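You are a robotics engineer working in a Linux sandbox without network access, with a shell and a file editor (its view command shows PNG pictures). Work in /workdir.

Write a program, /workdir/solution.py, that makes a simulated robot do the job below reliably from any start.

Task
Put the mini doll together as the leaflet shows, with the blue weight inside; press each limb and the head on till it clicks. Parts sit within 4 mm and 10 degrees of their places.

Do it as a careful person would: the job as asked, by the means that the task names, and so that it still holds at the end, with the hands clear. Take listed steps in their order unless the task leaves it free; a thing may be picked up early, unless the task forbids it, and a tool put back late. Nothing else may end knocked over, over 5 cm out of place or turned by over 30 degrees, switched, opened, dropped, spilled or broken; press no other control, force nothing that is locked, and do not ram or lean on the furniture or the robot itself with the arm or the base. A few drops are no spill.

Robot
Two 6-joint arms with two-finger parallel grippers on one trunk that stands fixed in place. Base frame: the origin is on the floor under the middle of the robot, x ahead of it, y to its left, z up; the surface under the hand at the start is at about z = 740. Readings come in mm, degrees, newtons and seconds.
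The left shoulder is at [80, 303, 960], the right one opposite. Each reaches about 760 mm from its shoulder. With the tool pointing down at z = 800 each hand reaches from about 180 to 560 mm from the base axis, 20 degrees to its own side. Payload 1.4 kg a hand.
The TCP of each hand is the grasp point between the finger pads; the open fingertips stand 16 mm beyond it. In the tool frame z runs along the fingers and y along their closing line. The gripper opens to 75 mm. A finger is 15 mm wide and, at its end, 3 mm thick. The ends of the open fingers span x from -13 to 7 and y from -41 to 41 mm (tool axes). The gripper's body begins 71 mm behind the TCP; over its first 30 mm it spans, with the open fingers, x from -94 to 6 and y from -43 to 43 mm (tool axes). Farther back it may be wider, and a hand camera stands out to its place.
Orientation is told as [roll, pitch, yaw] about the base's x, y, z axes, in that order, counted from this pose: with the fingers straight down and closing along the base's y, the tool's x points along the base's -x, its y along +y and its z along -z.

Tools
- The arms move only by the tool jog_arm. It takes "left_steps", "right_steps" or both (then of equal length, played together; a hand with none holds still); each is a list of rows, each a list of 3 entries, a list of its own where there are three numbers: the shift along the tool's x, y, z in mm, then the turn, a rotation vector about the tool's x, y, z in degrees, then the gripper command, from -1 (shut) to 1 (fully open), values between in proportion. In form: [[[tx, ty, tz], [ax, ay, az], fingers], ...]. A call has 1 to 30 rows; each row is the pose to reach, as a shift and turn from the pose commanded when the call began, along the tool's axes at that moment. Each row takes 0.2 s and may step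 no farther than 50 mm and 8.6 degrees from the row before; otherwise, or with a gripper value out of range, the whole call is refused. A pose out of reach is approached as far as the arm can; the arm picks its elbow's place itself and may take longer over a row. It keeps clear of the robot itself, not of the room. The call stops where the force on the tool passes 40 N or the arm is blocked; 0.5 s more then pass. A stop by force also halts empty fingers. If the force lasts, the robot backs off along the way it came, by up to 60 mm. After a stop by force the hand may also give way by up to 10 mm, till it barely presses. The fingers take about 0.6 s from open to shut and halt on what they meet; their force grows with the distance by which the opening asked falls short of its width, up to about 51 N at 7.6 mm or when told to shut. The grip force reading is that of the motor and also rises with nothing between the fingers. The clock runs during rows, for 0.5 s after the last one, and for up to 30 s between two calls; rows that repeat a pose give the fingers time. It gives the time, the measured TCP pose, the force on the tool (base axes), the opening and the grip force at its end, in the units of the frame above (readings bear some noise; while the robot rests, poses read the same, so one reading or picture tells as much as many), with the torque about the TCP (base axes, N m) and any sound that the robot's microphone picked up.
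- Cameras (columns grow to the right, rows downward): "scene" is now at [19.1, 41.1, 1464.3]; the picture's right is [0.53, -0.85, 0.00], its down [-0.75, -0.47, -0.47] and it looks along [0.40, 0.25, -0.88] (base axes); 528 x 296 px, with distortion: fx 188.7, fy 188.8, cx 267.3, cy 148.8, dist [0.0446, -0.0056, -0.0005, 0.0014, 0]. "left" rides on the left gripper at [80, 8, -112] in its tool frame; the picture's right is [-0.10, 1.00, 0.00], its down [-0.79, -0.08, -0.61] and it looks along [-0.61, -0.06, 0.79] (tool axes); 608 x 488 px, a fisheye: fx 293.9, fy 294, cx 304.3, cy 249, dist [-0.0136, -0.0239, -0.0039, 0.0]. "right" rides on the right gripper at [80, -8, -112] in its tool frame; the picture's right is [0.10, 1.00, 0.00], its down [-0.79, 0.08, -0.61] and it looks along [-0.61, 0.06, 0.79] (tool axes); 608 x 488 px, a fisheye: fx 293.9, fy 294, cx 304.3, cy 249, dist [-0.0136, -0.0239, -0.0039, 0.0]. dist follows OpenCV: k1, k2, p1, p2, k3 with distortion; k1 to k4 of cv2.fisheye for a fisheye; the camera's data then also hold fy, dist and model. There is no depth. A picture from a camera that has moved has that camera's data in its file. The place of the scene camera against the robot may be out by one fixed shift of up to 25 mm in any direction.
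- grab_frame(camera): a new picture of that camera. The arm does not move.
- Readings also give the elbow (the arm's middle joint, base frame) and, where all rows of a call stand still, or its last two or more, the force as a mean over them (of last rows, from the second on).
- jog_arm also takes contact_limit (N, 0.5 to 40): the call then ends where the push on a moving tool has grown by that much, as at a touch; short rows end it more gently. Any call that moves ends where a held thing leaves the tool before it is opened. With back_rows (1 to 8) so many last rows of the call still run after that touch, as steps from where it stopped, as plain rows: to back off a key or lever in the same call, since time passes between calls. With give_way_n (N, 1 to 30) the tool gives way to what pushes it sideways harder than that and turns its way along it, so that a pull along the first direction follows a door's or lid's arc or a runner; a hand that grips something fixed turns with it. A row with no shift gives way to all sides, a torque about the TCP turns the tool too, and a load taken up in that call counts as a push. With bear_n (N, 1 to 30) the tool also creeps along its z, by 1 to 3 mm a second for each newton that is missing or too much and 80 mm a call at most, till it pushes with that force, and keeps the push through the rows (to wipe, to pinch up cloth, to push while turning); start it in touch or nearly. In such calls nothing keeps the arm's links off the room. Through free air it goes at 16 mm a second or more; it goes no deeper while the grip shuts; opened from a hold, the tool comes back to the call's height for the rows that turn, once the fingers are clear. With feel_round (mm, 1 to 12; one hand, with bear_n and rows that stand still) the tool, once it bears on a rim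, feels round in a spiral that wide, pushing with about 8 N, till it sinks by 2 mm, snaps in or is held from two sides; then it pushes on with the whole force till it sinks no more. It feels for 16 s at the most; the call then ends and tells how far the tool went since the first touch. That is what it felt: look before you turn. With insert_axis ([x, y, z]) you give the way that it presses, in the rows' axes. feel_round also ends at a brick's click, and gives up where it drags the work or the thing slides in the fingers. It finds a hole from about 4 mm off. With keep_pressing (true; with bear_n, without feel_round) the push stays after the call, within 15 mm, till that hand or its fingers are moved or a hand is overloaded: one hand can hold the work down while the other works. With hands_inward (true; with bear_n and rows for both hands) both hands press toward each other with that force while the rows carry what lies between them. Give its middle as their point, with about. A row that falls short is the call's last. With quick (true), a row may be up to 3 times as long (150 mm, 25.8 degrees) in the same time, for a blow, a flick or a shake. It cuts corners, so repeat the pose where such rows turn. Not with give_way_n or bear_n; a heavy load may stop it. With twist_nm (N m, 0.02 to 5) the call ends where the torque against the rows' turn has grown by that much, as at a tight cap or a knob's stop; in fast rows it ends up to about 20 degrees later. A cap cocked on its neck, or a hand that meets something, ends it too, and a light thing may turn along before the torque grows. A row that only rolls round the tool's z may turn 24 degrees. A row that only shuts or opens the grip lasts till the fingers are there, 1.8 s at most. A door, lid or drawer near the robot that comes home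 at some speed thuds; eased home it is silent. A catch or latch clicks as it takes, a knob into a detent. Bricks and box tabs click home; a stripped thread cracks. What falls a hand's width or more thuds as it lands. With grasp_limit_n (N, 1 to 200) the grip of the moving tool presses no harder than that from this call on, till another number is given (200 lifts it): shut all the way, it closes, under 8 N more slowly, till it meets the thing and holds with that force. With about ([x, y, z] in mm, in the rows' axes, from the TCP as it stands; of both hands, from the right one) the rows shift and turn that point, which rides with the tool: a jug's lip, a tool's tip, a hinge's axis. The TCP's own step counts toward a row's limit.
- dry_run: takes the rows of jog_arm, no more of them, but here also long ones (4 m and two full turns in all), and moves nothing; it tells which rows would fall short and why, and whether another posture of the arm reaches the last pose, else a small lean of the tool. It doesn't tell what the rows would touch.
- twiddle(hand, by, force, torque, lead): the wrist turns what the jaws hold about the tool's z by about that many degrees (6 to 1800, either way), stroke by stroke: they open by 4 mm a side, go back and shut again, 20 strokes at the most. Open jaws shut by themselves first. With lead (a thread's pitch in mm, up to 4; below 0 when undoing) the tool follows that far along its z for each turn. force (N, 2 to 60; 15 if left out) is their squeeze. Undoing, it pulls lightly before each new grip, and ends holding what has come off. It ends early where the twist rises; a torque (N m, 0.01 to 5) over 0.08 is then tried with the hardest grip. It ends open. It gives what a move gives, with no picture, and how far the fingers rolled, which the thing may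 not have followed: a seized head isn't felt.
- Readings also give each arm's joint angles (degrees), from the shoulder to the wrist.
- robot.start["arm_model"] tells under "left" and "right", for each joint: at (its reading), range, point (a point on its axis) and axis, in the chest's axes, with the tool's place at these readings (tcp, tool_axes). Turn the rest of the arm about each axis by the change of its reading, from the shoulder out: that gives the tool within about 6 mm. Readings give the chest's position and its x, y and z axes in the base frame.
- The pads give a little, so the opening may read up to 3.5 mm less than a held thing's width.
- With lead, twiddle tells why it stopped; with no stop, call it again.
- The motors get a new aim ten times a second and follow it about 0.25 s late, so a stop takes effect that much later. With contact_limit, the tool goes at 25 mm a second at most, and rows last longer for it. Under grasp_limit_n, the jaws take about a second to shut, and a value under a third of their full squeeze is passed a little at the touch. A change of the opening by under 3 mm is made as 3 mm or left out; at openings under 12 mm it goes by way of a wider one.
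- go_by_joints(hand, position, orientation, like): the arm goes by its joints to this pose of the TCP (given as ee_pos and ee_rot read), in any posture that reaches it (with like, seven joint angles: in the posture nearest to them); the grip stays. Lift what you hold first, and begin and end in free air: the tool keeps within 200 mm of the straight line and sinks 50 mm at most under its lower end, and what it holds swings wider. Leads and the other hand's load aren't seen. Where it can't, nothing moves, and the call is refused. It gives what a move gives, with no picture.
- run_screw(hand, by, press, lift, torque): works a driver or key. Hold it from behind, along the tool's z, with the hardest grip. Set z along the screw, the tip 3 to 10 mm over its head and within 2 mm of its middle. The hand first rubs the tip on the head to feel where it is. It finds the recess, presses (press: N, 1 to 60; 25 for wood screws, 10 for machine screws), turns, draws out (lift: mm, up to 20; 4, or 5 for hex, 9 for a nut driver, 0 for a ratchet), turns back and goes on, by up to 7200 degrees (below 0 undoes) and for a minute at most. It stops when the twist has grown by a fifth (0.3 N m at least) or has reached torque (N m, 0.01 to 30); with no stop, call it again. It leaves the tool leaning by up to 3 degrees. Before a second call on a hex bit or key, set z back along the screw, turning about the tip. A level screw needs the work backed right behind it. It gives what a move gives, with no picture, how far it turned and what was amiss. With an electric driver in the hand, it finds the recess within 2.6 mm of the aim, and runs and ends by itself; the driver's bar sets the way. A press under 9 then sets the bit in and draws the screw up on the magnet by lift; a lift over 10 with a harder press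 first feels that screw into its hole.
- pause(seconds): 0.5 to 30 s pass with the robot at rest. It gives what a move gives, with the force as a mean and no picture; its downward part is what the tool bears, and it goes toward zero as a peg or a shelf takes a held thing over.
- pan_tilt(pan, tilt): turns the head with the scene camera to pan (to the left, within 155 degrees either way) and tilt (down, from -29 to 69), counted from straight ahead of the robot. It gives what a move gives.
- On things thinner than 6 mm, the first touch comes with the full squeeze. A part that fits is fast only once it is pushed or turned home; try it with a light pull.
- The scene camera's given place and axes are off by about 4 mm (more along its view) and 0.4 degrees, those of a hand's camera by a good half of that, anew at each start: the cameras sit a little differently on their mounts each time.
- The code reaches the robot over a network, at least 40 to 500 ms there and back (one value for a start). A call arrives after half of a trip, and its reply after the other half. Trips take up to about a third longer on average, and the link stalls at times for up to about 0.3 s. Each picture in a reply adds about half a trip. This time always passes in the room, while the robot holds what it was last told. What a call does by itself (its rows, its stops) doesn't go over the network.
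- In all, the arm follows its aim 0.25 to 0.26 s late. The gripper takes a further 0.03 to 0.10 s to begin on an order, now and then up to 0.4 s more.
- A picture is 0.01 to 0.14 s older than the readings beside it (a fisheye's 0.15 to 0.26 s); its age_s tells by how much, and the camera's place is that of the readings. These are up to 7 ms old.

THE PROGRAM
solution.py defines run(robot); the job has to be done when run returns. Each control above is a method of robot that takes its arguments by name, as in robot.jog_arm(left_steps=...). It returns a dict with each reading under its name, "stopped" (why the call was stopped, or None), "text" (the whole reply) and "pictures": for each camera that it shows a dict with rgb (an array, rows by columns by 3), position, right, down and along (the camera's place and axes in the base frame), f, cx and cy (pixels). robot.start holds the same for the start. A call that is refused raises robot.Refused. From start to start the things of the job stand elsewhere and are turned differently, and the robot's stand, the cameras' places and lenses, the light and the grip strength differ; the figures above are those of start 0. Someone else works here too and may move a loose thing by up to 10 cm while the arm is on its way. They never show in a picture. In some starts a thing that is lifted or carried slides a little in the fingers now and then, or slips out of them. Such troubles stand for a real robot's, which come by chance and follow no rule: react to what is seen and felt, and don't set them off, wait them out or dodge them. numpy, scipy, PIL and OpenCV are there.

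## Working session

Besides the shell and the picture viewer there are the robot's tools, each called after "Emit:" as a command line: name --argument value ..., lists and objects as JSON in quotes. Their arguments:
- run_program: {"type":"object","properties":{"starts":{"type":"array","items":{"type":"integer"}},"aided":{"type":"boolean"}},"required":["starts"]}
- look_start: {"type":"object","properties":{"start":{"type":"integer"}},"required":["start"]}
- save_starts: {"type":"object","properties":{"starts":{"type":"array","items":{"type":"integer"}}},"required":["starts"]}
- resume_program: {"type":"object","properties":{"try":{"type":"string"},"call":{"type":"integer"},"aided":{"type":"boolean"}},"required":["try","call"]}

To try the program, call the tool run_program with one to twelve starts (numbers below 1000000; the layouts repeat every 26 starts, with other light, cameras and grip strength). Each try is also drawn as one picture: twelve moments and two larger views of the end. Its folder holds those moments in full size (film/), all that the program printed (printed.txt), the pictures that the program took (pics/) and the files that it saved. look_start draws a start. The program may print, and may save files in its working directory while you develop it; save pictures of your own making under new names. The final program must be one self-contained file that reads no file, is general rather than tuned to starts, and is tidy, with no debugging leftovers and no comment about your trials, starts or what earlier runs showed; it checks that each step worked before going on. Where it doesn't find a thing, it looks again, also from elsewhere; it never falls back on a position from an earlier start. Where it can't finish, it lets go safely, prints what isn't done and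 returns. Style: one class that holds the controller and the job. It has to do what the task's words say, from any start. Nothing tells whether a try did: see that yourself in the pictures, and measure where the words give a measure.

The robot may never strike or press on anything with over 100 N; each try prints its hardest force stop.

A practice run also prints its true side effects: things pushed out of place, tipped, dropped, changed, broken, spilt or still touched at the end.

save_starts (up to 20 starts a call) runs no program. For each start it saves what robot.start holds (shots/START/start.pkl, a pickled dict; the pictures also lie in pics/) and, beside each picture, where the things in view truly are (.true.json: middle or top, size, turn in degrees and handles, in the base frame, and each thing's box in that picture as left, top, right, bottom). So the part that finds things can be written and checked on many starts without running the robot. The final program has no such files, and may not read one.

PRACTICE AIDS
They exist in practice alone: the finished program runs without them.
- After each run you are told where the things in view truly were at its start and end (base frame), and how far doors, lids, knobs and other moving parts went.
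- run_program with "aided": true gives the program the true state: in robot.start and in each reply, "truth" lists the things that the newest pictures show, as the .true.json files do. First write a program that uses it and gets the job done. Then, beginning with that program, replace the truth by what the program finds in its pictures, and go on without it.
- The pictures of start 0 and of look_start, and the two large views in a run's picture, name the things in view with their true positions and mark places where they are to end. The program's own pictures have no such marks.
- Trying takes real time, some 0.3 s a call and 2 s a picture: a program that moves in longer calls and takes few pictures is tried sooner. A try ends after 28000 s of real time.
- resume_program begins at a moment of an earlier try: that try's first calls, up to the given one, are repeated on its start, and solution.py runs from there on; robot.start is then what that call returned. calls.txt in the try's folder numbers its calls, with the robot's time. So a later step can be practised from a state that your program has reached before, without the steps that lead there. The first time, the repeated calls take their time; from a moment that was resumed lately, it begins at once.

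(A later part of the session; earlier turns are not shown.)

```bash
cd /workdir; cat src/m_plan.py
```

```text
    # --------------------------------------------------------------- planning

    def loose(self):
        return [part for part in self.known() if part.parent not in self.parts and part is not self.torso]

    def carried(self):
        return next((part for part in self.parts if part.parent in self.hands), None)

    def move_cost(self, part):
        """Moving a part costs the more, the more often that was tried for the job at hand."""
        return MOVE_COST.get(part.kind, 1.0) + 0.3 * len(self.family(part)[2:]) + 1.2 * part.moves

    def bother(self, blocked):
        """What it costs to clear these parts away."""
        return blocked @ [self.move_cost(self.root(part)) for part in self.parts]

    def gone_by(self, job):
        """The parts that no longer lie about when the job is done."""
        earlier = {other.kind for other in self.jobs if other.rank < job.rank}
        return [part for part in self.loose() if part.kind in earlier or part.kind == job.kind != "leg"]

    def swept(self, job, sites, absent):
        """For poses of the doll: which parts lie where this job's part has to pass."""
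        return self.gaps(moved_balls(sites, job.sweep), absent)[1] < 6

    def rate_sites(self, sites):
        """For poses of the doll: what the remaining jobs cost there, and the tool poses that they need."""
        doll = self.family(self.torso)
        total, in_way = np.zeros(len(sites)), np.zeros((len(sites), len(self.parts)), bool)
        legs, lanes, rows, due = [], [], np.arange(len(sites)), 5
        for job in self.jobs:
            absent, ways = doll + self.gone_by(job), []
            for hand in self.hands:
                roles = [(hand, lane_of(job, job.samples), HOLDS[job.kind][0])]
                if job.holds is not None:
                    roles.append((self.other(hand), job.sample_holds[None], OPEN))
                way = Record(cost=0, blocked=False, tools=[])
                for worker, tools, opening in roles:
                    tools = sites[:, None, None] @ tools
                    cost, blocked = self.assess(worker, tools, opening, absent=absent, margin=8)
                    cost, blocked = cost.max(1), blocked.any(1)
                    k = (cost + self.bother(blocked)).argmin(1)
                    way.cost, way.blocked = way.cost + cost[rows, k], way.blocked | blocked[rows, k]
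                    way.tools.append(tools[rows, 0, k])
                ways.append(way)
            first = np.less(*(way.cost + self.bother(way.blocked) for way in ways))[:, None]
            cost = np.where(first[:, 0], ways[0].cost, ways[1].cost)
            blocked = np.where(first, ways[0].blocked, ways[1].blocked) | self.swept(job, sites, absent)
            lanes += [np.where(first[..., None], *tools) for tools in zip(*(way.tools for way in ways))]
            total += np.minimum(cost, 2.5)
            if job.rank == max(1, self.jobs[0].rank):
                due = np.minimum(due, cost)
            if job.kind == "leg":
                legs.append(blocked[:, 3:5].sum(1))
                blocked[:, 3:5] = False
            in_way |= blocked
        if len(legs) == 2:
            total += MOVE_COST["leg"] * (np.minimum(*legs) > 1)
        return total + due + self.bother(in_way), np.stack(lanes, 1)

    def stations(self, part, poses, keep_free=None):
        """Cost of having the part lie at these poses; infinite off the bare table, or too near other things."""
        balls = moved_balls(poses, self.whole_model(part).balls)
        others = [moved_balls(self.where(p), p.model.balls) for p in self.known() if p not in self.family(part)]
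        gap = ball_gaps(balls * (1, 1, 0, 1), np.vstack(others + [(0, 0, 0, 0)]) * (1, 1, 0, 1)).min(1)
        edge = (on_map(self.room.edge, balls) - balls[..., 3]).min(1)
        cost = 0.4 * np.clip(1 - gap / 50, 0, 1) + 0.4 * np.clip(1 - edge / 60, 0, 1)
        cost[(gap < 18) | (edge < 22)] = np.inf
        if keep_free is not None:
            k = np.flatnonzero(cost < np.inf)
            cost[k[ball_gaps(balls[k] * (1, 1, -1, 1), keep_free * (1, 1, -1, 1), True).min(1) < 16]] += 3
        return cost

    def picks(self, part):
        """The ways to take the part where it lies: for each hand and grasp the cost and what is in the way."""
        if part.parent in self.hands:
            return Record(tools=inverse(part.pose)[None], firm=np.array([part.firm]),
                          cost=np.array([[0 if hand is part.parent else np.inf] for hand in self.hands]),
                          blocked=np.zeros((2, 1, len(self.parts)), bool))
        handle = self.head if self.head.parent is part else part
        grasps = grasps_of(handle.kind, handle.model, self.where(handle))
        grasps.tools = self.within(handle, part) @ grasps.tools
        rated = [self.assess(hand, self.where(part) @ grasps.tools, HOLDS[part.kind][0], self.family(part))
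                 for hand in self.hands]
        cost, grasps.blocked = (np.array(x) for x in zip(*rated))
        grasps.cost = cost + grasps.cost
        return grasps

    def with_head_on(self, method, *arguments):
        """What the method gives as things will stand once the head is on."""
        before = self.head.pose, self.head.parent
        self.head.pose, self.head.parent = ON_NECK, self.torso
        try:
            return method(*arguments)
        finally:
            self.head.pose, self.head.parent = before

    def uses(self, job, part, grasps):
        """The ways to bring the part to its seat: for each hand and grasp, the cost, the seat and what is in the way."""
        if part is self.soother and self.head.parent is not self.torso:
            return self.with_head_on(self.uses, job, part, grasps)
        doll, site = self.family(self.torso), self.where(self.torso)
        tools = shift(job.out * (RELEASE if part is self.weight else 0)) @ job.seats @ grasps.tools[:, None]
        liking = 0.5 * ((tilt_of(tools) - job.tilts[1]) / 24) ** 2 + 0.5 * tools[..., 2, 1] ** 2
        fit = grasps.firm[:, None] & (tilt_of(tools) > job.tilts[0])
        absent = [part] + self.gone_by(job)
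        result = Record(cost=[], blocked=[], seat=[])
        for hand in self.hands:
            cost, blocked = np.full(fit.shape, np.inf), np.zeros(fit.shape + (len(self.parts),), bool)
            rated = self.assess(hand, site @ lane_of(job, tools[fit]), HOLDS[job.kind][0], doll, absent, 6)
            cost[fit] = rated[0].max(0) + liking[fit]
            blocked[fit] = rated[1].any(0) | self.swept(job, site, doll + absent)
            if job.holds is not None:
                holding, in_way = self.assess(self.other(hand), site @ job.holds, OPEN, doll, absent, 6)
                k = (holding + self.bother(in_way)).argmin()
                cost, blocked = cost + holding[k], blocked | in_way[k]
            rows, seat = np.arange(len(cost)), (cost + self.bother(blocked)).argmin(1)
            for column, values in zip(vars(result).values(), (cost[rows, seat], blocked[rows, seat], seat)):
                column.append(values)
        return Record(**{name: np.array(column) for name, column in vars(result).items()})

    def best_grasps(self, cost, count):
        """Hands and indices of the cheapest grasps, shuffled a little for variety."""
        order = np.argsort(cost + 0.5 * self.random.random(cost.shape), None)[:count]
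        return [(self.hands[h], k) for h, k in zip(*np.unravel_index(order, cost.shape)) if cost[h, k] < np.inf]

    def reachable(self, part, poses, grasps, cost, count):
        """For poses of the part: the least cost of one of these grasps there, and its number among those given back."""
        choices = self.best_grasps(cost, count)
        table = np.full((len(poses), max(len(choices), 1)), np.inf)
        for column, (hand, k) in enumerate(choices):
            there, blocked = self.assess(hand, poses @ grasps[k], HOLDS[part.kind][0], absent=self.family(part))
            table[:, column] = cost[hand.index, k] + there + (100 if part.parent else 2) * self.bother(blocked)
        return table.min(1), table.argmin(1), choices

    def move(self, part, poses, cost, worth=np.inf):
        """Moves the part to the best of these poses that one grasp allows, or first clears the way for that.

        Does nothing, and tells so, where that would cost more than it is worth.
        """
        grasps, order = self.picks(part), np.argsort(cost)[:min(900, (cost < np.inf).sum())]
        if (grasps.cost == np.inf).all():
            return worth == np.inf and self.setbacks > 2 and self.fetch(part)
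        if not len(order):
            return False
        poses, cost, rest = poses[order], cost[order], way_of(part.model, poses[order[0]])
        landings, awkward = landings_of(part.kind, self.whole_model(part).hull, grasps.tools, rest)
        if not part.parent:
            awkward[awkward >= HAPHAZARD] = np.inf
        awkward = awkward + grasps.cost + 2 * self.bother(grasps.blocked)
        carry, column, choices = self.reachable(part, poses, landings, awkward, 70)
        total = cost + carry + norm(poses[:, :3, 3] - self.where(part)[:3, 3]) / 1500
        if not (total < worth).any():
            return worth == np.inf and not part.parent and self.move_by_stage(part, rest)
        hand, k = choices[column[total.argmin()]]
        station = poses[total.argmin()] @ landings[k] @ inverse(grasps.tools[k])
        lanes = np.array([self.where(part), station]) @ grasps.tools[k]
        in_way = self.assess(hand, lanes, HOLDS[part.kind][0], absent=self.family(part))[1].any(0)
        if in_way.any() and not part.parent:
            balls = moved_balls(lanes, hand_balls(OPEN)).reshape(-1, 4)
            self.clear_away(self.parts[in_way.argmax()], np.vstack([balls, moved_balls(station, part.model.balls)]))
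        else:
            part.firm, part.moves = grasps.firm[k], part.moves + 1
            self.pick(hand, part, grasps.tools[k])
            self.put_down(hand, part, station)
        return True

    def fetch(self, part):
        """Draws a part nearer that no grasp reaches; a hand that lies on its side reaches farther."""
        balls = moved_balls(self.where(part), self.whole_model(part).balls)
        tops = balls[:, None, None, :3] + (balls[:, None, None, 3:] + 12) * UP
        tools = tool_pose(tops, np.array([50, 56, 62])[:, None], np.arange(-90, 91, 10))
        tools = (tools[..., None, :, :] @ turn(2, (90, -90)) @ shift(-2, 0, 0)).reshape(-1, 4, 4)
        lanes = np.array([tools, shift(-45 * unit(tools[:, :3, 2] * (1 - UP))) @ tools])
        rated = [self.assess(hand, raised(lanes, -3), 0, absent=self.family(part)) for hand in self.hands]
        cost, blocked = np.array([c.sum(0) for c, _ in rated]), np.array([b.any(0) for _, b in rated])
        cost += 2 * self.bother(blocked) + norm(tools[:, :3, 3] - balls[:, :3].mean(0)) / 40 - tools[:, 2, 2]
        cost[:, ball_gaps(moved_balls(tools, hand_balls(0)), balls).min(1) < 0] = np.inf
        for hand, k in self.best_grasps(cost, 1):
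            self.setbacks += 1
            if blocked[hand.index, k].any():
                self.clear_away(self.parts[blocked[hand.index, k].argmax()], self.body(hand, lanes[:, k], 0).reshape(-1, 4))
            else:
                self.drag(hand, part, lanes[:, k])
        return (cost < np.inf).any()

    def move_by_stage(self, part, rest):
        """Moves a fallen part to where it can be taken so as to lay it in this way.

        No grasp rolls a leg over, so it is stood on its socket in between.
        """
        lying = way_of(part.model, self.where(part))
        if lying[2, :3] @ rest[2, :3] > 0.95:
            return False
        if part.kind == "leg" and max(lying[2, 0], rest[2, 0]) < 0.7:
            lying = turn(1, -90)
        grasps = grasps_of(part.kind, part.model, raised(lying, TABLE))
        awkward = landings_of(part.kind, self.whole_model(part).hull, grasps.tools, rest)[1]
        awkward = np.where(awkward < HAPHAZARD, awkward + grasps.cost, np.inf)
        poses, cost = self.places(part, lying, 2500)
        later = self.reachable(part, poses, grasps.tools, np.array([awkward] * 2), 24)[0]
        return self.move(part, poses, cost + np.minimum(later, 6 + norm(poses[:, :2, 3] - (420, 0)) / 200))

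    def places(self, part, way, count, keep_free=None):
        """Poses within reach, drawn by chance, at which the part could lie in this way; and their costs."""
        cells = MAP[(self.room.edge > 30) & (MAP[..., 0] < 680) & (np.abs(MAP[..., 1]) < 480)]
        cells = cells[self.random.integers(len(cells), size=count)] + self.random.uniform(-5, 5, (count, 3)) * (1, 1, 0)
        if part is self.torso and lies_as_usual(part.kind, way):
            for name, side in SIDE.items():
                cells = cells[joint_margin(backward(name, tool_pose(cells + 100 * UP, 50, -20 * side))) > 0]
        poses = shift(cells) @ turn(2, self.random.uniform(0, 360, len(cells))) @ way
        cost = self.stations(part, poses, keep_free)
        return poses[cost < np.inf], cost[cost < np.inf]

    def restage(self, part, keep_free=None, weight=1.0):
        """Lays the part where it can be taken as its job needs, or at least nearer to that."""
        poses, cost = self.places(part, REST[part.kind], 2500, keep_free)
        grasps = grasps_of(part.kind, part.model, raised(REST[part.kind], TABLE))
        uses = np.min([self.uses(job, part, grasps).cost for job in self.jobs if job.kind == part.kind], 0)
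        later = self.reachable(part, poses, grasps.tools, uses - min(uses.min(), 9), 8)[0]
        middling = norm(poses[:, :2, 3] - (420, 0)) / 200
        if not self.move(part, poses, cost + np.minimum(weight * later, weight * 2 + middling + part.moves)):
            raise Setback("no way to move the %s" % part.kind)

    def clear_away(self, part, keep_free):
        """Moves a part out of these balls, and out of the way of the jobs to come."""
        self.depth += 1
        part = self.root(part)
        if self.depth > 4:
            raise Setback("the %s is in the way" % part.kind)
        if part is self.torso:
            return self.place_doll(np.inf, keep_free)
        site = self.where(self.torso) if self.site is None else self.site
        lanes = moved_balls(self.rate_sites(site[None])[1][0], hand_balls(OPEN)[::2]).reshape(-1, 4)
        self.restage(part, np.vstack([keep_free, lanes, moved_balls(site, self.footprint())]), 0.5)

    def footprint(self, rank=np.inf):
        """Balls of the doll in the torso's frame, with all that is put on it before the jobs of this rank are over."""
        return np.vstack([self.whole_model(self.torso).balls] + [job.sweep for job in self.jobs if job.rank <= rank])

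    def hems_in(self, sites, part):
        """For poses of the doll: whether it keeps the hands from this part when its turn has come."""
        doll = self.footprint(min(job.rank for job in self.jobs if job.kind == part.kind) - (part.kind not in LIMBS))
        grasps, blocked = self.picks(part), norm(sites[:, :3, 3] - self.where(part)[:3, 3]) < 280
        for _, k in self.best_grasps(grasps.cost, 25):
            tools = inverse(sites[blocked]) @ self.where(part) @ grasps.tools[k]
            balls = moved_balls(tools, hand_balls(HOLDS[part.kind][0]))
            blocked[blocked] = ball_gaps(balls, doll, True).min(1) < 8
        return blocked

    def rate_doll(self, sites):
        feet = moved_balls(sites, self.footprint())
        edge = (on_map(self.room.edge, feet) - feet[..., 3]).min(1)
        hemmed = sum(self.hems_in(sites, part) for part in self.loose())
        return self.rate_sites(sites)[0] + np.clip((5 - edge) / 10, 0, 5) + 1.2 * hemmed

    def place_doll(self, worth, keep_free=None):
        """Moves the doll to where the remaining jobs cost least, if that is less than it is worth."""
        sites, cost = (x[:1500] for x in self.places(self.torso, REST["torso"], 7000, keep_free))
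        cost += self.rate_doll(sites)
        self.site = sites[cost.argmin()]
        by_stages = cost.min() + self.move_cost(self.torso) + 0.1 * cost + 0.5
        moved = self.move(self.torso, sites, np.minimum(cost, by_stages), worth)
        self.site = None
        if not moved and worth == np.inf:
            raise Setback("no way to move the doll")
        return moved

    def options(self, job, part, direct):
        """The best way to do the job with this part, as it lies or after laying it elsewhere."""
        grasps = self.picks(part) if direct else grasps_of(part.kind, part.model, raised(REST[part.kind], TABLE))
        uses = self.uses(job, part, grasps)
        blocked = uses.blocked | (grasps.blocked if direct else False)
        cost = uses.cost + self.bother(blocked) + (grasps.cost if direct else self.move_cost(part) + 0.7)
        cost += 0.2 * self.setbacks * self.random.random(cost.shape)
        h, k = np.unravel_index(cost.argmin(), cost.shape)
        return Record(cost=cost[h, k], job=job, part=part, hand=self.hands[h], direct=direct, grasp=grasps.tools[k],
                      seat=job.seats[uses.seat[h, k]], blocked=blocked[h, k],
                      ready=direct and cost[h, k] < np.inf and not blocked[h, k].any())

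    def cheapest(self, rank):
        """The best plan for a job of this rank; its cost is infinite where the doll has to be moved first."""
        plans = [self.options(job, part, direct) for job in self.jobs for part in self.loose() for direct in (True, False)
                 if job.rank == rank and job.kind == part.kind and self.carried() in (None, part)
                 and lies_as_usual("torso", self.where(self.torso))]
        return min(plans, key=lambda plan: plan.cost, default=Record(cost=np.inf, ready=False))

    def prepare(self):
        """The next job with its part, hand, grasp and seat; or None after a move that makes one easier.

        The doll is easier to move and to get past without its head, so the way for the soother is made before.
        """
        self.depth, load, site = 0, self.carried(), self.where(self.torso)
        self.refresh_map()
        best = self.cheapest(self.jobs[0].rank)
        if best.ready and best.part is self.head and not load and self.soother in self.loose():
            later = self.with_head_on(self.cheapest, best.job.rank + 1)
            if not later.ready and self.soother.moves + self.torso.moves + self.setbacks < 3:
                best = later
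        if load not in (None, self.torso) and not (best.ready and self.setbacks < 3):
            self.restage(load)
        elif best.cost == np.inf:
            self.place_doll(np.inf)
        elif not load and (best.cost > 3 or not self.done) and self.place_doll(
                self.rate_doll(site[None])[0] + max(best.cost - 4, 0) - self.move_cost(self.torso)):
            pass
        elif best.blocked.any():
            lanes = np.array([site @ best.seat] + [self.where(best.part)] * best.direct) @ best.grasp
            self.clear_away(self.parts[best.blocked.argmax()], moved_balls(lanes, hand_balls(OPEN)).reshape(-1, 4))
        elif not best.direct:
            self.restage(best.part)
        else:
            return best
        return None
```

```bash
cd /workdir; cat src/n_skills.py src/o_run.py
```

```text
    # --------------------------------------------------------------- handling

    def find_in_place(self, hand, part):
        """Looks at a part that is about to be touched, which must not have gone far."""
        before = self.where(part)
        if not self.look(hand, part):
            self.slacken(hand, 4)
            if not self.look(hand, part, any_way=True):
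                if part.pose is not None:
                    self.forget(part)
                raise Setback("the %s is not where it was" % part.kind)
        change = twist_of(inverse(before) @ self.where(part))
        if norm(change[:3]) > 40 or norm(change[3:]) > 25:
            raise Setback("the %s has moved" % part.kind)

    def gentle(self, part):
        """The squeeze with which a part is carried; it is harder for one that has to be set right."""
        return 3 if part is self.soother else min(5 + 2 * len(self.family(part)), 16) * (1 + part.awry)

    def grip(self, hand, part, grasp, squeeze):
        """Comes down on a part, looking on the way, and shuts the fingers on it."""
        hand.asked = HOLDS[part.kind][0]
        top = HOVER if joint_margin(self.joints_for(hand, raised(self.where(part) @ grasp, HOVER))) > 1 else LOW_HOVER
        self.travel(hand, raised(self.where(part) @ grasp, top))
        for heights, step in (((top, 40), 12), ((40, 14), 8), ((14, 0), 4)):
            self.find_in_place(hand, part)
            goal = self.where(part) @ grasp
            if self.spare(hand, goal, hand.asked, self.family(part)) < 0:
                raise Setback("no room to take the %s" % part.kind)
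            self.check(hand, self.slide(hand, *raised(goal, np.array(heights)), step=step))
        self.look(hand, part)
        self.settle(hand, self.where(part) @ grasp)
        self.check(hand, self.set_grip(hand, 0, squeeze))
        if hand.opening < 3:
            raise Setback("the fingers missed the %s" % part.kind)
        self.put_in_fingers(hand, part)

    def inspect(self, hand, part):
        """Finds how a part sits in the fingers, in which it may have slid; tells whether it shows."""
        for mm, degrees in ((1, 3), (4, 12), (7, 30)):
            self.loosen(part, mm, degrees)
            if self.look(hand, part):
                return True
            self.check(hand, True)
        return False

    def pick(self, hand, part, grasp):
        self.park(self.other(hand))
        if part.parent is hand:
            return
        part.awry = not lies_as_usual(part.kind, self.where(part))
        self.grip(hand, part, grasp, self.gentle(part))
        self.hand_over(part, hand)
        self.inspect(hand, part)
        self.check(hand, self.slide(hand, raised(self.where(hand), 30), step=8))

    def release(self, hand, part):
        """Opens the fingers round a part, which settles as they do, and looks at it."""
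        self.set_grip(hand, HOLDS[part.kind][0])
        self.slacken(hand, 1)
        self.loosen(self.root(part), 1, 2)
        self.look(hand, part)

    def withdraw(self, hand, back=0):
        """Backs off by so much and rises clear."""
        clear, hand.way_out = self.where(hand) @ shift(0, 0, -back), None
        self.slide(hand, clear, raised(clear, HOVER - back), step=8)

    def put_down(self, hand, part, station):
        """Sets the held part down till it bears on the table."""
        def goal(height):
            return raised(station @ inverse(part.pose), height)

        self.travel(hand, goal(30))
        for height, step in ((16, 8), (7, 5)):
            self.inspect(hand, part)
            if self.spare(hand, goal(0), hand.opening, self.family(part)) < 0:
                raise Setback("no room to set the %s down" % part.kind)
            self.check(hand, self.slide(hand, goal(height), step=step))
        self.settle(hand, goal(6))
        self.check(hand, self.slide(hand, goal(-6), step=3, learn=False))
        self.play([(hand, np.array([hand.q + hand.bias] * 3))])
        self.hand_over(part, None)
        self.loosen(part, 1.5, 4)
        self.put_on_table(part)
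        self.release(hand, part)
        self.withdraw(hand)
        if lies_as_usual(part.kind, station) and not part.awry:
            self.loosen(part, 1, 2)
            self.find_in_place(hand, part)
        elif part.pose is not None:
            self.forget(part)

    def drag(self, hand, part, lane):
        """Lays the shut fingertips over a part and draws it along, from the first of two poses to the second."""
        lane = inverse(self.where(part)) @ lane
        self.park(self.other(hand))
        hand.asked = 0
        for height in (LOW_HOVER, 15):
            self.travel(hand, raised(self.where(part) @ lane[0], height))
            self.find_in_place(hand, part)
        self.slide(hand, *raised(self.where(part) @ lane, -28), step=3, learn=False)
        self.forget(part)
        self.withdraw(hand)
        self.set_grip(hand, OPEN)

    # ------------------------------------------------------------- assembling

    def aimed(self, plan, gap, aside=0):
        """Tool pose at which the held part is so far out of its seat."""
        return self.where(self.torso) @ shift(plan.job.out * gap + aside) @ plan.seat @ inverse(plan.part.pose)

    def offset(self, plan):
        """How far the part is out of its seat and how far aside, in the torso's frame, and by how much it is turned."""
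        pose = inverse(self.where(self.torso)) @ self.where(plan.part)
        away, turned = pose[:3, 3] - plan.seat[:3, 3], norm(twist_of(inverse(plan.seat) @ pose)[3:])
        return away @ plan.job.out, away - plan.job.out * (away @ plan.job.out), turned

    def check_grasp(self, plan, allowance):
        """The part has to sit in the fingers so that the hand can bring it home."""
        hand, part, job = plan.hand, plan.part, plan.job
        lane = np.array([self.aimed(plan, gap) for gap in (RELEASE * (part is self.weight), job.entry + RUN_UP)])
        if min(self.spare(hand, lane, hand.opening, [part]), tilt_of(lane[0]) - job.tilts[0] + 6) + allowance < 0:
            part.firm = False
            raise Setback("the %s has slid in the fingers" % part.kind)

    def watch(self, plan, touched=0.0):
        """The cameras look at the part and the doll, which may have given way where they were touched."""
        for doubt in (touched, touched + 1.5, touched + 4):
            self.loosen(plan.part, 0.1 + doubt, 0.3 + 2.5 * doubt)
            self.loosen(self.torso, 0.1 + doubt, 0.3 + 2 * doubt)
            seen = {}
            for hand in plan.watchers:
                self.slacken(hand, 0.15 + min(touched, 0.5))
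                self.look(hand, self.torso, plan.part)
                seen[hand] = {part for part in self.parts if part.fit and part.fit.good}
            self.check(plan.hand, True)
            together = doubt > touched or plan.holder or plan.part is self.soother
            if (set.union(*seen.values()) if together else seen[plan.watchers[0]]) >= {self.torso, plan.part}:
                return
        raise Setback("lost sight of the %s or of the doll" % plan.part.kind)

    def observe(self, plan):
        """The other hand lends its camera, from the side."""
        helper, job = self.other(plan.hand), plan.job
        lane = [self.where(plan.hand), self.aimed(plan, job.entry), raised(self.aimed(plan, 0), HOVER)]
        lane = self.body(plan.hand, np.array(lane), plan.hand.opening)
        points = apply(self.where(self.torso), plan.seat[:3, 3] + np.outer(job.entry + np.array([0, -20, 50]), job.out))
        sight = points[0] - (self.aimed(plan, job.entry) @ plan.hand.mount)[:3, 3]
        tool = self.viewpoint(helper, points, 160, 70 if job.out[2] else 55, lane.reshape(-1, 4), sight)[1]
        if tool is not None:
            self.travel(helper, tool)
            plan.watchers.insert(0, helper)

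    def hold(self, plan):
        """The other hand takes the torso and holds it down; for the soother, it puts a finger behind the head."""
        helper, site, job = self.other(plan.hand), self.where(self.torso), plan.job
        cost, blocked = self.assess(helper, site @ job.holds, OPEN, self.family(self.torso), [plan.part])
        apart = arm_gaps(self.body(helper, site @ job.holds, OPEN),
                         self.body(plan.hand, self.aimed(plan, 0), plan.hand.opening))
        cost += 10 * self.bother(blocked) + 2 * np.clip(1 - apart / 30, 0, 2) ** 2 + 3 * (apart < 10)
        cost += (25 if job.kind in LIMBS else 1) * job.holds[:, 1, 1] ** 2
        if cost.min() > 10:
            raise Setback("no room to hold the doll")
        pose, plan.holder, plan.watchers = shift(job.out) @ job.holds[cost.argmin()], helper, [helper, plan.hand]
        if job.kind in LIMBS:
            self.grip(helper, self.torso, pose, FIRM)
            self.put_on_table(self.torso)
        else:
            helper.asked = OPEN
            self.travel(helper, raised(site @ pose, 50))
            self.watch(plan, 2)
            self.check(helper, self.slide(helper, *raised(self.where(self.torso) @ pose, np.array([50, 0])), step=4))
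        self.watch(plan, 0.7)

    def engage(self, plan):
        """Strokes towards the seat, each aimed by how the last one missed, till the part has entered."""
        hand, entry, aim, touched = plan.hand, plan.job.entry, np.zeros(3), 0
        for attempt in range(16):
            self.check_grasp(plan, 3)
            self.check(hand, self.slide(hand, self.aimed(plan, entry + 12, aim), step=4))
            self.check(hand, self.slide(hand, self.aimed(plan, entry + 3, aim), step=1.5, learn=False))
            self.watch(plan, touched)
            gap, aside, _ = self.offset(plan)
            touched = 0.5 * (norm(aside) < plan.job.play + min(0.15 * attempt, 0.9) and not self.clicked)
            if touched:
                self.check(hand, self.slide(hand, self.aimed(plan, entry - 6, aim), step=1.2, learn=False))
            if touched and not self.clicked:
                self.watch(plan, touched)
                gap, aside, _ = self.offset(plan)
            if self.clicked or (gap < entry - 2.5 and (plan.part is not self.soother or norm(aside) < 2.3)):
                return
            aim -= aside * max(1 / (attempt + 1.5), 0.3)
        raise Setback("the %s won't enter" % plan.part.kind)

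    def pulse(self, plan, force, lean):
        """One push on the part, with the holder pushing back. Leaning keeps the hands' bodies apart."""
        site = self.where(self.torso)
        push, point = -force * site[:3, :3] @ plan.job.out, apply(site, plan.seat[:3, 3])
        leads = [(plan.hand, self.strain(plan.hand, push, point))]
        if plan.holder:
            leads.append((plan.holder, self.strain(plan.holder, -0.7 * push, point)
                          + self.strain(plan.holder, -0.4 * force * UP * (plan.job.kind in LIMBS), site[:3, 3])))
        shares, plans = np.r_[np.linspace(0, 1, 8), 1, 1, np.linspace(1, 0, 7)], []
        for hand, lead in leads:
            tools = forward(hand.name, backward(hand.name, hand.command) + lead * shares[:, None])
            plans.append((hand, backward(hand.name, tools @ turn(1, -lean * shares))))
        return self.play(plans)

    def press(self, plan):
        """Pushes harder and harder till the part clicks, and enters it anew where it has come askew."""
        lean, (force, most) = 0, (3, 12) if plan.part is self.soother else (8, 28)
        for _ in range(12):
            gap, aside, turned = self.offset(plan)
            if not self.clicked and (gap > plan.job.entry - 2 or norm(aside) > 2 or turned > 4):
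                self.check(plan.hand, self.slide(plan.hand, self.aimed(plan, gap, aside), step=1.5, learn=False))
                self.engage(plan)
            done = self.clicked or self.pulse(plan, force, lean)
            if self.clicked:
                return
            force, lean = (min(force + 3, most), lean) if done else (force, min(lean + 6, 18))
            self.watch(plan, 0.7)
        raise Setback("the %s doesn't click" % plan.part.kind)

    def seated(self, plan):
        """Whether the picture just taken, or one from elsewhere, shows the part at its place."""
        for slope in (None, 50, 25, 65, 40):
            if slope:
                self.loosen(self.torso, 1, 2)
                self.visit(apply(self.where(plan.part), plan.part.model.middle)[None], 170, slope, self.torso, plan.part)
            if self.torso.pose is None:
                return False
            if plan.part.fit and plan.part.fit.good:
                gap, aside, turned = self.offset(plan)
                if np.hypot(gap, norm(aside)) < 4 and turned < 10:
                    return True
        return False

    def assemble(self, plan):
        """Takes the part, brings it to its seat, makes it fast and lets go."""
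        hand, part, job = plan.hand, plan.part, plan.job
        plan.holder, plan.watchers, part.firm = None, [hand], True
        self.pick(hand, part, plan.grasp)
        self.travel(hand, raised(self.aimed(plan, job.entry + RUN_UP), 50 - 35 * job.out[2]))
        shows = self.inspect(hand, part)
        self.find_in_place(hand, self.torso)
        self.check_grasp(plan, 0 if shows else -np.inf)
        self.check(hand, self.slide(hand, raised(self.aimed(plan, job.entry + RUN_UP), 12 - 12 * job.out[2]), step=8))
        if part is self.soother:
            self.hold(plan)
        else:
            self.observe(plan)
            self.watch(plan, 2)
        hand.way_out, self.clicked = self.where(self.torso)[:3, :3] @ job.out * (job.entry + 20), False
        self.engage(plan)
        if part is self.weight:
            self.slide(hand, self.aimed(plan, RELEASE), step=4, learn=False)
        elif not self.clicked:
            self.check(hand, self.set_grip(hand, 0, 10 if part is self.soother else FIRM))
            self.watch(plan, 0.5)
            if job.kind in LIMBS:
                self.hold(plan)
            self.press(plan)
        self.leave(plan)

    def undo(self, plan):
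        """The part is not at its place after all, so its job is to be done again."""
        self.forget(plan.part)
        self.done.remove(plan)
        self.jobs = sorted(self.jobs + [plan.job], key=lambda job: job.rank)

    def leave(self, plan):
        """Lets go of the part and of the doll, and checks that the part stays at its place."""
        hand, part, light = plan.hand, plan.part, plan.part is self.soother
        self.assume(part, self.torso, plan.seat, 1, 3)
        self.jobs.remove(plan.job)
        self.done.append(plan)
        self.shaken = True
        if light:
            self.withdraw(plan.holder)
            self.park(plan.holder)
        self.release(hand, part)
        seen = part.fit.good
        self.withdraw(hand, 25 * light)
        self.look(hand, self.torso, part)
        if plan.holder and not light:
            self.park(hand)
            self.release(plan.holder, self.torso)
            self.withdraw(plan.holder)
        if not (seen or self.seated(plan)):
            self.undo(plan)
            raise Setback("the %s is not at its place" % part.kind)

    # ---------------------------------------------------------- the whole job

    def recover(self):
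        """After a setback: draws a part back from its seat, lets go of whatever is not carried, and rises."""
        self.rest()
        for hand in sorted(self.hands, key=lambda h: not self.held(h)):
            hand.failures.append(self.where(hand))
            if self.held(hand) and hand.opening < 3:
                self.forget(self.held(hand))
            if hand.asked == 0 and not self.held(hand):
                self.play([(hand, np.linspace(backward(hand.name, hand.command), hand.q, 5))])
                self.set_grip(hand, hand.wide)
            if hand.way_out is not None:
                self.slide(hand, shift(hand.way_out) @ self.where(hand), step=4)
            if self.held(hand):
                self.set_grip(hand, 0, self.gentle(self.held(hand)))
            if self.where(hand)[2, 3] < TABLE + 2 * HOVER:
                self.withdraw(hand)
            if hand.adrift:
                self.anchor(hand, np.clip(hand.q, JOINT_LOW + 2, JOINT_HIGH - 2))
            hand.way_out = None
        if self.torso.pose is not None and not self.torso.parent:
            self.loosen(self.torso, 2, 4)

    def review(self):
        """Looks whether all that shows on the doll is still at its place; what isn't is to be done again."""
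        for plan in self.done[::-1]:
            hidden = plan.part is self.weight and self.head.parent is self.torso
            if not (hidden or self.seated(plan)):
                self.undo(plan)
        self.shaken = False

    def step(self):
        """Does the next thing that is to be done."""
        if not self.shots:
            self.survey()
        elif self.missing():
            if not self.search(*self.missing()):
                self.setbacks += 4
                raise Setback("not found: " + ", ".join(part.kind for part in self.missing()))
        elif self.unsure():
            self.confirm(self.unsure()[0])
        elif self.shaken and self.where(self.torso)[2, 2] > 0.95 and not self.carried():
            self.review()
        else:
            plan = self.prepare()
            if plan:
                self.assemble(plan)
                self.setbacks, self.shaken = 0, not self.jobs
                for part in self.parts:
                    part.moves = 0
                for hand in self.hands:
                    hand.failures = []

    def let_go(self, part):
        """Lowers a held part where it is, as far as there is room, and opens the fingers."""
        hand = part.parent
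        tools = raised(self.where(hand), -np.arange(0, 300, 3))
        free = np.cumprod(self.clearance(hand, self.joints_for(hand, tools)) > -1).sum()
        self.slide(hand, tools[max(free - 1, 0)], step=4, learn=False)
        self.set_grip(hand, hand.wide)
        self.forget(part)
        self.withdraw(hand)

    def finish(self):
        """Sets down what is still held and takes both hands clear."""
        for attempt in range(5):
            try:
                if self.carried():
                    (self.restage if attempt < 3 else self.let_go)(self.carried())
                if not self.carried():
                    for hand in sorted(self.hands, key=lambda h: -self.where(h)[2, 3]):
                        self.park(hand)
                    return
            except (Setback, self.robot.Refused):
                self.recover()

    def run(self):
        for _ in range(120):
            if self.setbacks > 14 or not (self.jobs or self.shaken):
                break
            try:
                self.step()
            except (Setback, self.robot.Refused) as setback:
                print("Setback:", setback)
                self.setbacks += 1
                self.recover()
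        self.finish()
        print("Not fitted: " + ", ".join(job.kind for job in self.jobs) if self.jobs else "The doll is put together.")


def run(robot):
    DollMaker(robot).run()
```

```bash
cd /workdir; cat src/x_dev.py; cat dev/off.py; cat dev/ed.py; cat dev/show.py; cat dev/q.sh; cat resume.sh; cat tmp/x_f.py
```

```text
import pickle, time, os, sys, types
sys.modules['rec'] = types.ModuleType('rec'); sys.modules['rec'].Record = Record; Record.__module__ = 'rec'
np.set_printoptions(precision=2, suppress=True, linewidth=190)


def true_pose(t):
    c = np.array(t['centre'], float); n = t['name'].split()[-1]
    if n in ('torso', 'head'):
        return n, shift(c[0], c[1], TABLE) @ turn(2, t['yaw'] - 90) @ shift(-2.2 * (n == 'head'), 0, 0)
    if n == 'leg':
        return n, shift(c[0], c[1], TABLE) @ turn(2, t['yaw'] + 173.3) @ shift(-40, 0, 0) @ REST[n]
    if n == 'arm':
        n, s = ('left arm', 1) if t['tilt'] == 94 else ('right arm', -1)
        return n, shift(c[0], c[1], TABLE) @ turn(2, t['yaw'] + 90 * s) @ shift(-22.5, 20 * s, 0) @ REST[n]
    return n, shift(c[0], c[1], TABLE)


class Counting:
    def __init__(s, robot):
        s.r = robot; s.start = robot.start; s.Refused = robot.Refused; s.n = 0; s.last = robot.start; s.truth = robot.start.get('truth')
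    def __getattr__(s, k):
        def f(**kw):
            s.n += 1; s.last = getattr(s.r, k)(**kw)
            if s.last.get('truth'): s.truth = s.last['truth']
            if s.last.get('stopped'): print('#%d STOPPED' % s.n, s.last['stopped'])
            extra = [l for l in s.last['text'].split('\n') if not l.startswith(('left', 'right', 'clock', 'chest', 'head pan', 'stops so far', 'stopped in'))]
            extra += [l for l in s.last['text'].split('\n') if 'reach' in l]
            if extra and k != 'grab_frame': print('#%d' % s.n, k, extra)
            return s.last
        return f


class Trial(DollMaker):
    quiet = True
    def __init__(s, robot):
        os.makedirs('dbg', exist_ok=True)
        if 'BLOB' in globals():
            s.robot = Counting(robot); s.models = build_models(); s.load(BLOB)
        else: super().__init__(Counting(robot))
    def say(s, *a): print('#%d' % s.robot.n, *a)
    def state(s, full):
        return pickle.dumps({k: v for k, v in s.__dict__.items() if k not in ('robot', 'models', 'view', 'shots', 'plan') and (full or k != 'room')}, 4)
    def dump(s, name):
        for p in s.parts: p.model = None
        views = [h.__dict__.pop('view', None) for h in s.hands]
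        open('dbg/%s.pkl' % name, 'wb').write(pickle.dumps((s.robot.n, s.state(not name.isdigit()))))
        for p in s.parts: p.model = s.models[p.kind]
        for h, v in zip(s.hands, views): h.view = v
    def load(s, blob):
        s.robot.n, st = pickle.loads(blob); s.__dict__.update(pickle.loads(st)); s.shots = [None]; s.clicked = False; s.__dict__.setdefault('shaken', False)
        for j in s.jobs:
            for k in list_jobs(s.models):
                if k.kind == j.kind and norm(k.seats[0, :3, 3] - j.seats[0, :3, 3]) < 12: j.__dict__.update(k.__dict__)
        for h in s.hands: h.__dict__.setdefault('failures', []); h.view = Record(focal=np.array([294., 294]), centre=np.array([304., 246]), lens=[0, -.0039, -.0239, -.0136, 1], green=np.zeros((488, 608)))
        for p in s.parts: p.model = s.models[p.kind]; p.__dict__.setdefault('awry', False)
    def snapshot(s, hand):
        v = super().snapshot(hand); s.dump('%04d' % s.robot.n)
        pickle.dump(dict(s.robot.last['pictures'][hand.name], rgb=cv2.imencode('.png', v.rgb)[1], hand=hand.name), open('dbg/%04d.pic' % s.robot.n, 'wb'))
        return v
    def draw(s, view):
        k = 2; im = cv2.resize((255 * (view.rgb / 255.) ** .7).astype(np.uint8), None, fx=k, fy=k, interpolation=cv2.INTER_CUBIC)
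        for p in s.known():
            l = outline(view, p.model, s.expectation(view, p).pose, s.surroundings(view, p))
            if len(l.point) < 3: continue
            find_edges(view, l, 3)
            for uv, q, o in zip(project(view, l.point), l.sure, l.offset):
                cv2.circle(im, tuple(np.round(uv * k + .5).astype(int).tolist()), 1, (80, 80, 255) if q < .3 else (0, 255, 0) if abs(o) < 1 else (255, 0, 0), -1)
        cv2.imwrite('dbg/%04d_%s.jpg' % (s.robot.n, view.hand.name), im[..., ::-1])
    def look(s, hand, *wanted, **kw):
        r = super().look(hand, *wanted, **kw); s.draw(hand.view)
        s.say('look', hand.name, r, ' '.join('%s%s:%.2f/%d/%d' % ('' if p.fit.good else '!', p.kind.replace(' ', '')[:5], p.fit.match, p.fit.shown, p.fit.oddness) for p in s.known() if p.fit and p.fit.shown > 15))
        return r
    def settle(s, hand, goal):
        n = s.robot.n; super().settle(hand, goal); m = twist_about(s.where(hand)[:3, 3], goal @ inverse(s.where(hand)))
        if norm(m[:3]) > 2: s.say('settle', hand.name, s.robot.n - n, m)
    def follow(s, hand, path, learn=True, extra=0.):
        q0, c0 = hand.q.copy(), backward(hand.name, hand.command); r = super().follow(hand, path, learn, extra)
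        with open('dbg/follow.txt', 'a') as f: print(s.robot.n, hand.index, int(learn), len(path), *np.r_[q0, c0, path[-1], backward(hand.name, hand.command), hand.q].round(3), file=f)
        return r
    def from_truth(s, things):
        for t in things:
            k, P = true_pose(t)
            for p in s.parts:
                if p.kind == k and (p.pose is None or norm(p.pose[:3, 3] - P[:3, 3]) < 20):
                    if p.pose is None: s.assume(p, None, P, 2, 3); s.put_on_table(p)
                    break
    def refresh_map(s):
        if s.shots[0] is not None: super().refresh_map()
    def pick(s, hand, part, grasp):
        s.say('PICK', hand.name, part.kind, 'at', twist_of(s.where(part)), 'tilt %.0f' % tilt_of(s.where(part) @ grasp)); super().pick(hand, part, grasp)
        s.say('picked', hand.opening, twist_of(grasp @ part.pose))
    def put_down(s, hand, part, station):
        s.say('PUT', twist_of(station)); super().put_down(hand, part, station); s.say('put', part.pose is not None and twist_of(inverse(station) @ s.where(part)))
    def watch(s, plan, touched=0.):
        a = twist_of(inverse(s.where(s.torso) @ plan.seat) @ s.where(plan.part)); super().watch(plan, touched)
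        s.say('read', a[:3], 'seen', twist_of(inverse(s.where(s.torso) @ plan.seat) @ s.where(plan.part)), 'F', plan.hand.force)
    def prepare(s):
        s.dump('P%04d' % s.robot.n); return super().prepare()
    def hold(s, plan):
        s.plan = plan; s.dump('hold%04d' % s.robot.n); s.say('HOLD'); super().hold(plan)
    def pulse(s, plan, *a):
        r = super().pulse(plan, *a); s.say('pulse', plan.job.kind, a, r, 'SNAP' * s.clicked); return r
    def press(s, plan):
        s.plan = plan; s.dump('press%04d' % s.robot.n); super().press(plan)
    def assemble(s, plan):
        s.say('JOB', plan.job.kind); super().assemble(plan); s.say('done', plan.job.kind, twist_of(inverse(plan.seat) @ plan.part.pose))
    def recover(s):
        import traceback; s.say('RECOVER', [(f.name, f.lineno) for f in traceback.extract_tb(sys.exc_info()[2])][2:]); super().recover()
    def forget(s, part):
        s.say('FORGET', part.kind); super().forget(part)
    def accept(s, view, part, fit, anew):
        super().accept(view, part, fit, anew)
        if anew: s.say('FOUND', part.kind, twist_of(s.where(part)).round(), 'merit %.2f' % fit.merit)


def run(robot):
    os.makedirs('dbg', exist_ok=True); out = sys.stdout; sys.stdout = open('dbg/log.txt', 'w', 1)
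    try: Trial(robot).run()
    finally:
        sys.stdout = out; lines = open('dbg/log.txt').read().split('\n')
        print('; '.join(l[9:] for l in lines if l.startswith('Setback'))[:400], '|', lines[-2])
"""offline access to logged states and pictures"""
import sys,glob,pickle,cv2,numpy as np,os
src=''.join(open(f).read() for f in sorted(glob.glob('/workdir/src/[a-w]_*.py')))+open('/workdir/src/x_dev.py').read()
exec(compile(src,'all','exec'),globals())
_M=None
def blank():
    global _M
    s=Trial.__new__(Trial); s.robot=Record(n=0)
    if _M is None: _M=build_models()
    s.models=_M; return s
def rundir(run): return sorted(glob.glob('/workdir/runs/%s*'%run))[0]
def state(run,name):
    s=blank(); f=glob.glob(rundir(run)+'/**/%s.pkl'%(name if isinstance(name,str) else '%04d'%name),recursive=True)[0]
    s.load(open(f,'rb').read()); return s
def pic(run,n):
    p=pickle.load(open(glob.glob(rundir(run)+'/**/%04d.pic'%n,recursive=True)[0],'rb')); p['rgb']=cv2.imdecode(p['rgb'],1); return p
def both(run,n):
    s=state(run,n); p=pic(run,n); h=s.hands[p['hand']=='right']; v=make_view(p,h.table); v.hand=h; return s,v
def overlay(s,v,fits,k=3,reach=3):
    im=cv2.resize((255*(v.rgb/255.)**.7).astype(np.uint8),None,fx=k,fy=k,interpolation=cv2.INTER_CUBIC); pts=[]
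    for p,pose in fits:
        l=outline(v,p.model,pose,s.surroundings(v,p))
        if len(l.point)<3: continue
        find_edges(v,l,reach); uvs=project(v,l.point); pts.append(uvs)
        for uv,q,o in zip(uvs,l.sure,l.offset):
            cv2.circle(im,tuple(np.round(uv*k+(k-1)/2).astype(int).tolist()),1,(80,80,255) if q<.3 else (0,255,0) if abs(o)<1 else (255,0,0),-1)
    if not pts: return cv2.resize(im,(600,600))[...,::-1].copy()
    pts=np.vstack(pts); c=(pts.min(0)+pts.max(0))/2; r=max((pts.max(0)-pts.min(0)).max()/2+12,30)
    return cv2.resize(cv2.getRectSubPix(im,(int(2*r*k),)*2,tuple((c*k).tolist())),(600,600),interpolation=cv2.INTER_AREA)[...,::-1].copy()
def sheet(ims,names=None,n=3,f='/workdir/tmp/a.png'):
    for im,t in zip(ims,names or []): cv2.putText(im,t,(5,20),0,.6,(0,255,255),2)
    while len(ims)%n: ims.append(ims[0]*0)
    cv2.imwrite(f,np.vstack([np.hstack(ims[i:i+n]) for i in range(0,len(ims),n)]))
LAY=pickle.load(open('/workdir/tmp/layouts.pkl','rb'))
def truth(n): return [true_pose(t) for t in LAY[n%26] if 'shirt' not in t['name'] and 'leaf' not in t['name']]
def reading(name,q,opening=75.):
    tool=forward(name,q); r=tool@DOWN
    return {name+'_ee_pos':tool[:3,3],name+'_ee_rot':np.array([np.arctan2(r[2,1],r[2,2]),-np.arcsin(r[2,0]),np.arctan2(r[1,0],r[0,0])])/RAD,name+'_grip_width':opening,name+'_contact_force':[0,0,0]}
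def survey_replies(n):
    d='/workdir/runs/%s_start%d'%('025' if n<12 else '026' if n<24 else '027',n); out=[]
    for f in sorted(glob.glob(d+'/dbg/*.pic')):
        st=pickle.loads(pickle.loads(open(f[:-4]+'.pkl','rb').read())[1]); p=pickle.load(open(f,'rb')); p['rgb']=cv2.imdecode(p['rgb'],1)
        r={'pictures':{p['hand']:p},'hand':p['hand'],'name':f[-8:-4],'mounts':[h.mount for h in st['hands']]}
        for h in st['hands']: r.update(reading(h.name,h.q,h.opening))
        out.append(r)
    return out
def maker(first,cls=None):
    """a DollMaker that starts at these readings"""
    blank(); globals()['build_models']=lambda:_M
    start=dict(first,pictures={})
    for name,m in zip(SIDE,first['mounts']):
        c=shift(first[name+'_ee_pos'])@turn(2,first[name+'_ee_rot'][2])@turn(1,first[name+'_ee_rot'][1])@turn(0,first[name+'_ee_rot'][0])@DOWN@m
        start['pictures'][name]=dict(position=c[:3,3],along=c[:3,2],down=c[:3,1])
    return (cls or DollMaker)(Record(start=start))
def sub(f,a,b,c=1):
    f='/workdir/src/'+f; s=open(f).read(); assert s.count(a)>=1,(f,a); assert c==0 or s.count(a)==c,(f,a,s.count(a)); open(f,'w').write(s.replace(a,b))
def cut(f,a,b,new):
    """replace from the start of a up to (not including) b"""
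    f='/workdir/src/'+f; s=open(f).read(); i=s.index(a); j=s.index(b,i+1) if b else len(s); open(f,'w').write(s[:i]+new+s[j:])
import sys,glob,cv2,numpy as np
run=sorted(glob.glob('/workdir/runs/%s*'%sys.argv[1]))[0];ims=[];z=None
for a in sys.argv[2:]:
    if a.startswith('z'): z=[int(x) for x in a[1:].split(',')];continue
    f=sorted(glob.glob(run+'/**/%04d_*.jpg'%int(a),recursive=True))
    if not f: print('no',a);continue
    im=cv2.imread(f[0])
    im=im[z[1]*2-z[2]*2:z[1]*2+z[2]*2,z[0]*2-z[2]*2:z[0]*2+z[2]*2] if z else im[:,120:1096]
    im=cv2.resize(im,(600,600),interpolation=cv2.INTER_AREA);cv2.putText(im,f[0].split('/')[-1][:-4],(5,20),0,.7,(0,255,255),2);ims.append(im)
n=2 if len(ims) in(2,4) else min(3,len(ims))
while len(ims)%n: ims.append(ims[0]*0)
cv2.imwrite('/workdir/tmp/a.png',np.vstack([np.hstack(ims[i:i+n]) for i in range(0,len(ims),n)]))
#!/bin/sh
# q.sh RUN: the main events of every start of a run
for d in /workdir/runs/$1*; do [ -f $d/dbg/log.txt ] && cp $d/dbg/log.txt $d/printed.txt; echo "== $d"; sed '/^Traceback/,$d' $d/printed.txt | grep -v -e ' look ' -e ' read ' -e ' settle ' -e 'heard: snap' -e ' picked ' -e ' put ' -e ' HOLD' -e ' JOB ' -e ' done ' -e 'SNAP$'| awk '/DROPPED|PICK/{p=1} p' | sed "s/  */ /g; s/\([0-9]\)\.[0-9]* /\1 /g; s/\([0-9]\)\.[0-9]*\]/\1]/g; s/'centre': //g; s/'yaw': //g; s/'tilt': /t/g; s/\.0,/,/g; s/('\([a-z_]*\)', [0-9]*)/\1/g; s/ at \[[^]]*\]//g" | cut -c1-130 | awk '{k=$0; sub(/^#[0-9]* /,"",k); if(k==a||k==b){}else print; b=a; a=k}' | tr "\n" ";"; echo; done
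#!/bin/sh
# resume.sh RUN STATE files...
r=$(ls -d runs/$1* | head -1); f=$(find $r -name "$2.pkl" | head -1); shift; shift
python3 -c "import base64,zlib;print('\nimport base64,zlib\nBLOB=zlib.decompress(base64.b64decode(%r))'%base64.b64encode(zlib.compress(open('$f','rb').read())).decode())" > src/z_blob.py
./build.sh x_dev.py z_blob.py "$@"

def run(robot):
    s = Trial(robot); s.survey()
    for part in sorted([p for p in s.known() if p.kind in ('left arm', 'right arm', 'soother')], key=lambda p: -s.where(p)[0, 3])[:2]:
        for k in range(3):
            try:
                s.depth = s.setbacks = 0; a = s.where(part); s.say('FETCH', part.kind, twist_of(a), s.fetch(part))
                while s.missing() or s.unsure(): s.step()
                s.say('MOVED', twist_of(s.where(part)) - twist_of(a))
            except Setback as e:
                s.say('Setback', e); s.recover()
    s.finish()
_run = run
def run(robot):
    os.makedirs('dbg', exist_ok=True); out = sys.stdout; sys.stdout = open('dbg/log.txt', 'w', 1)
    try: _run(robot)
    finally: sys.stdout = out
```

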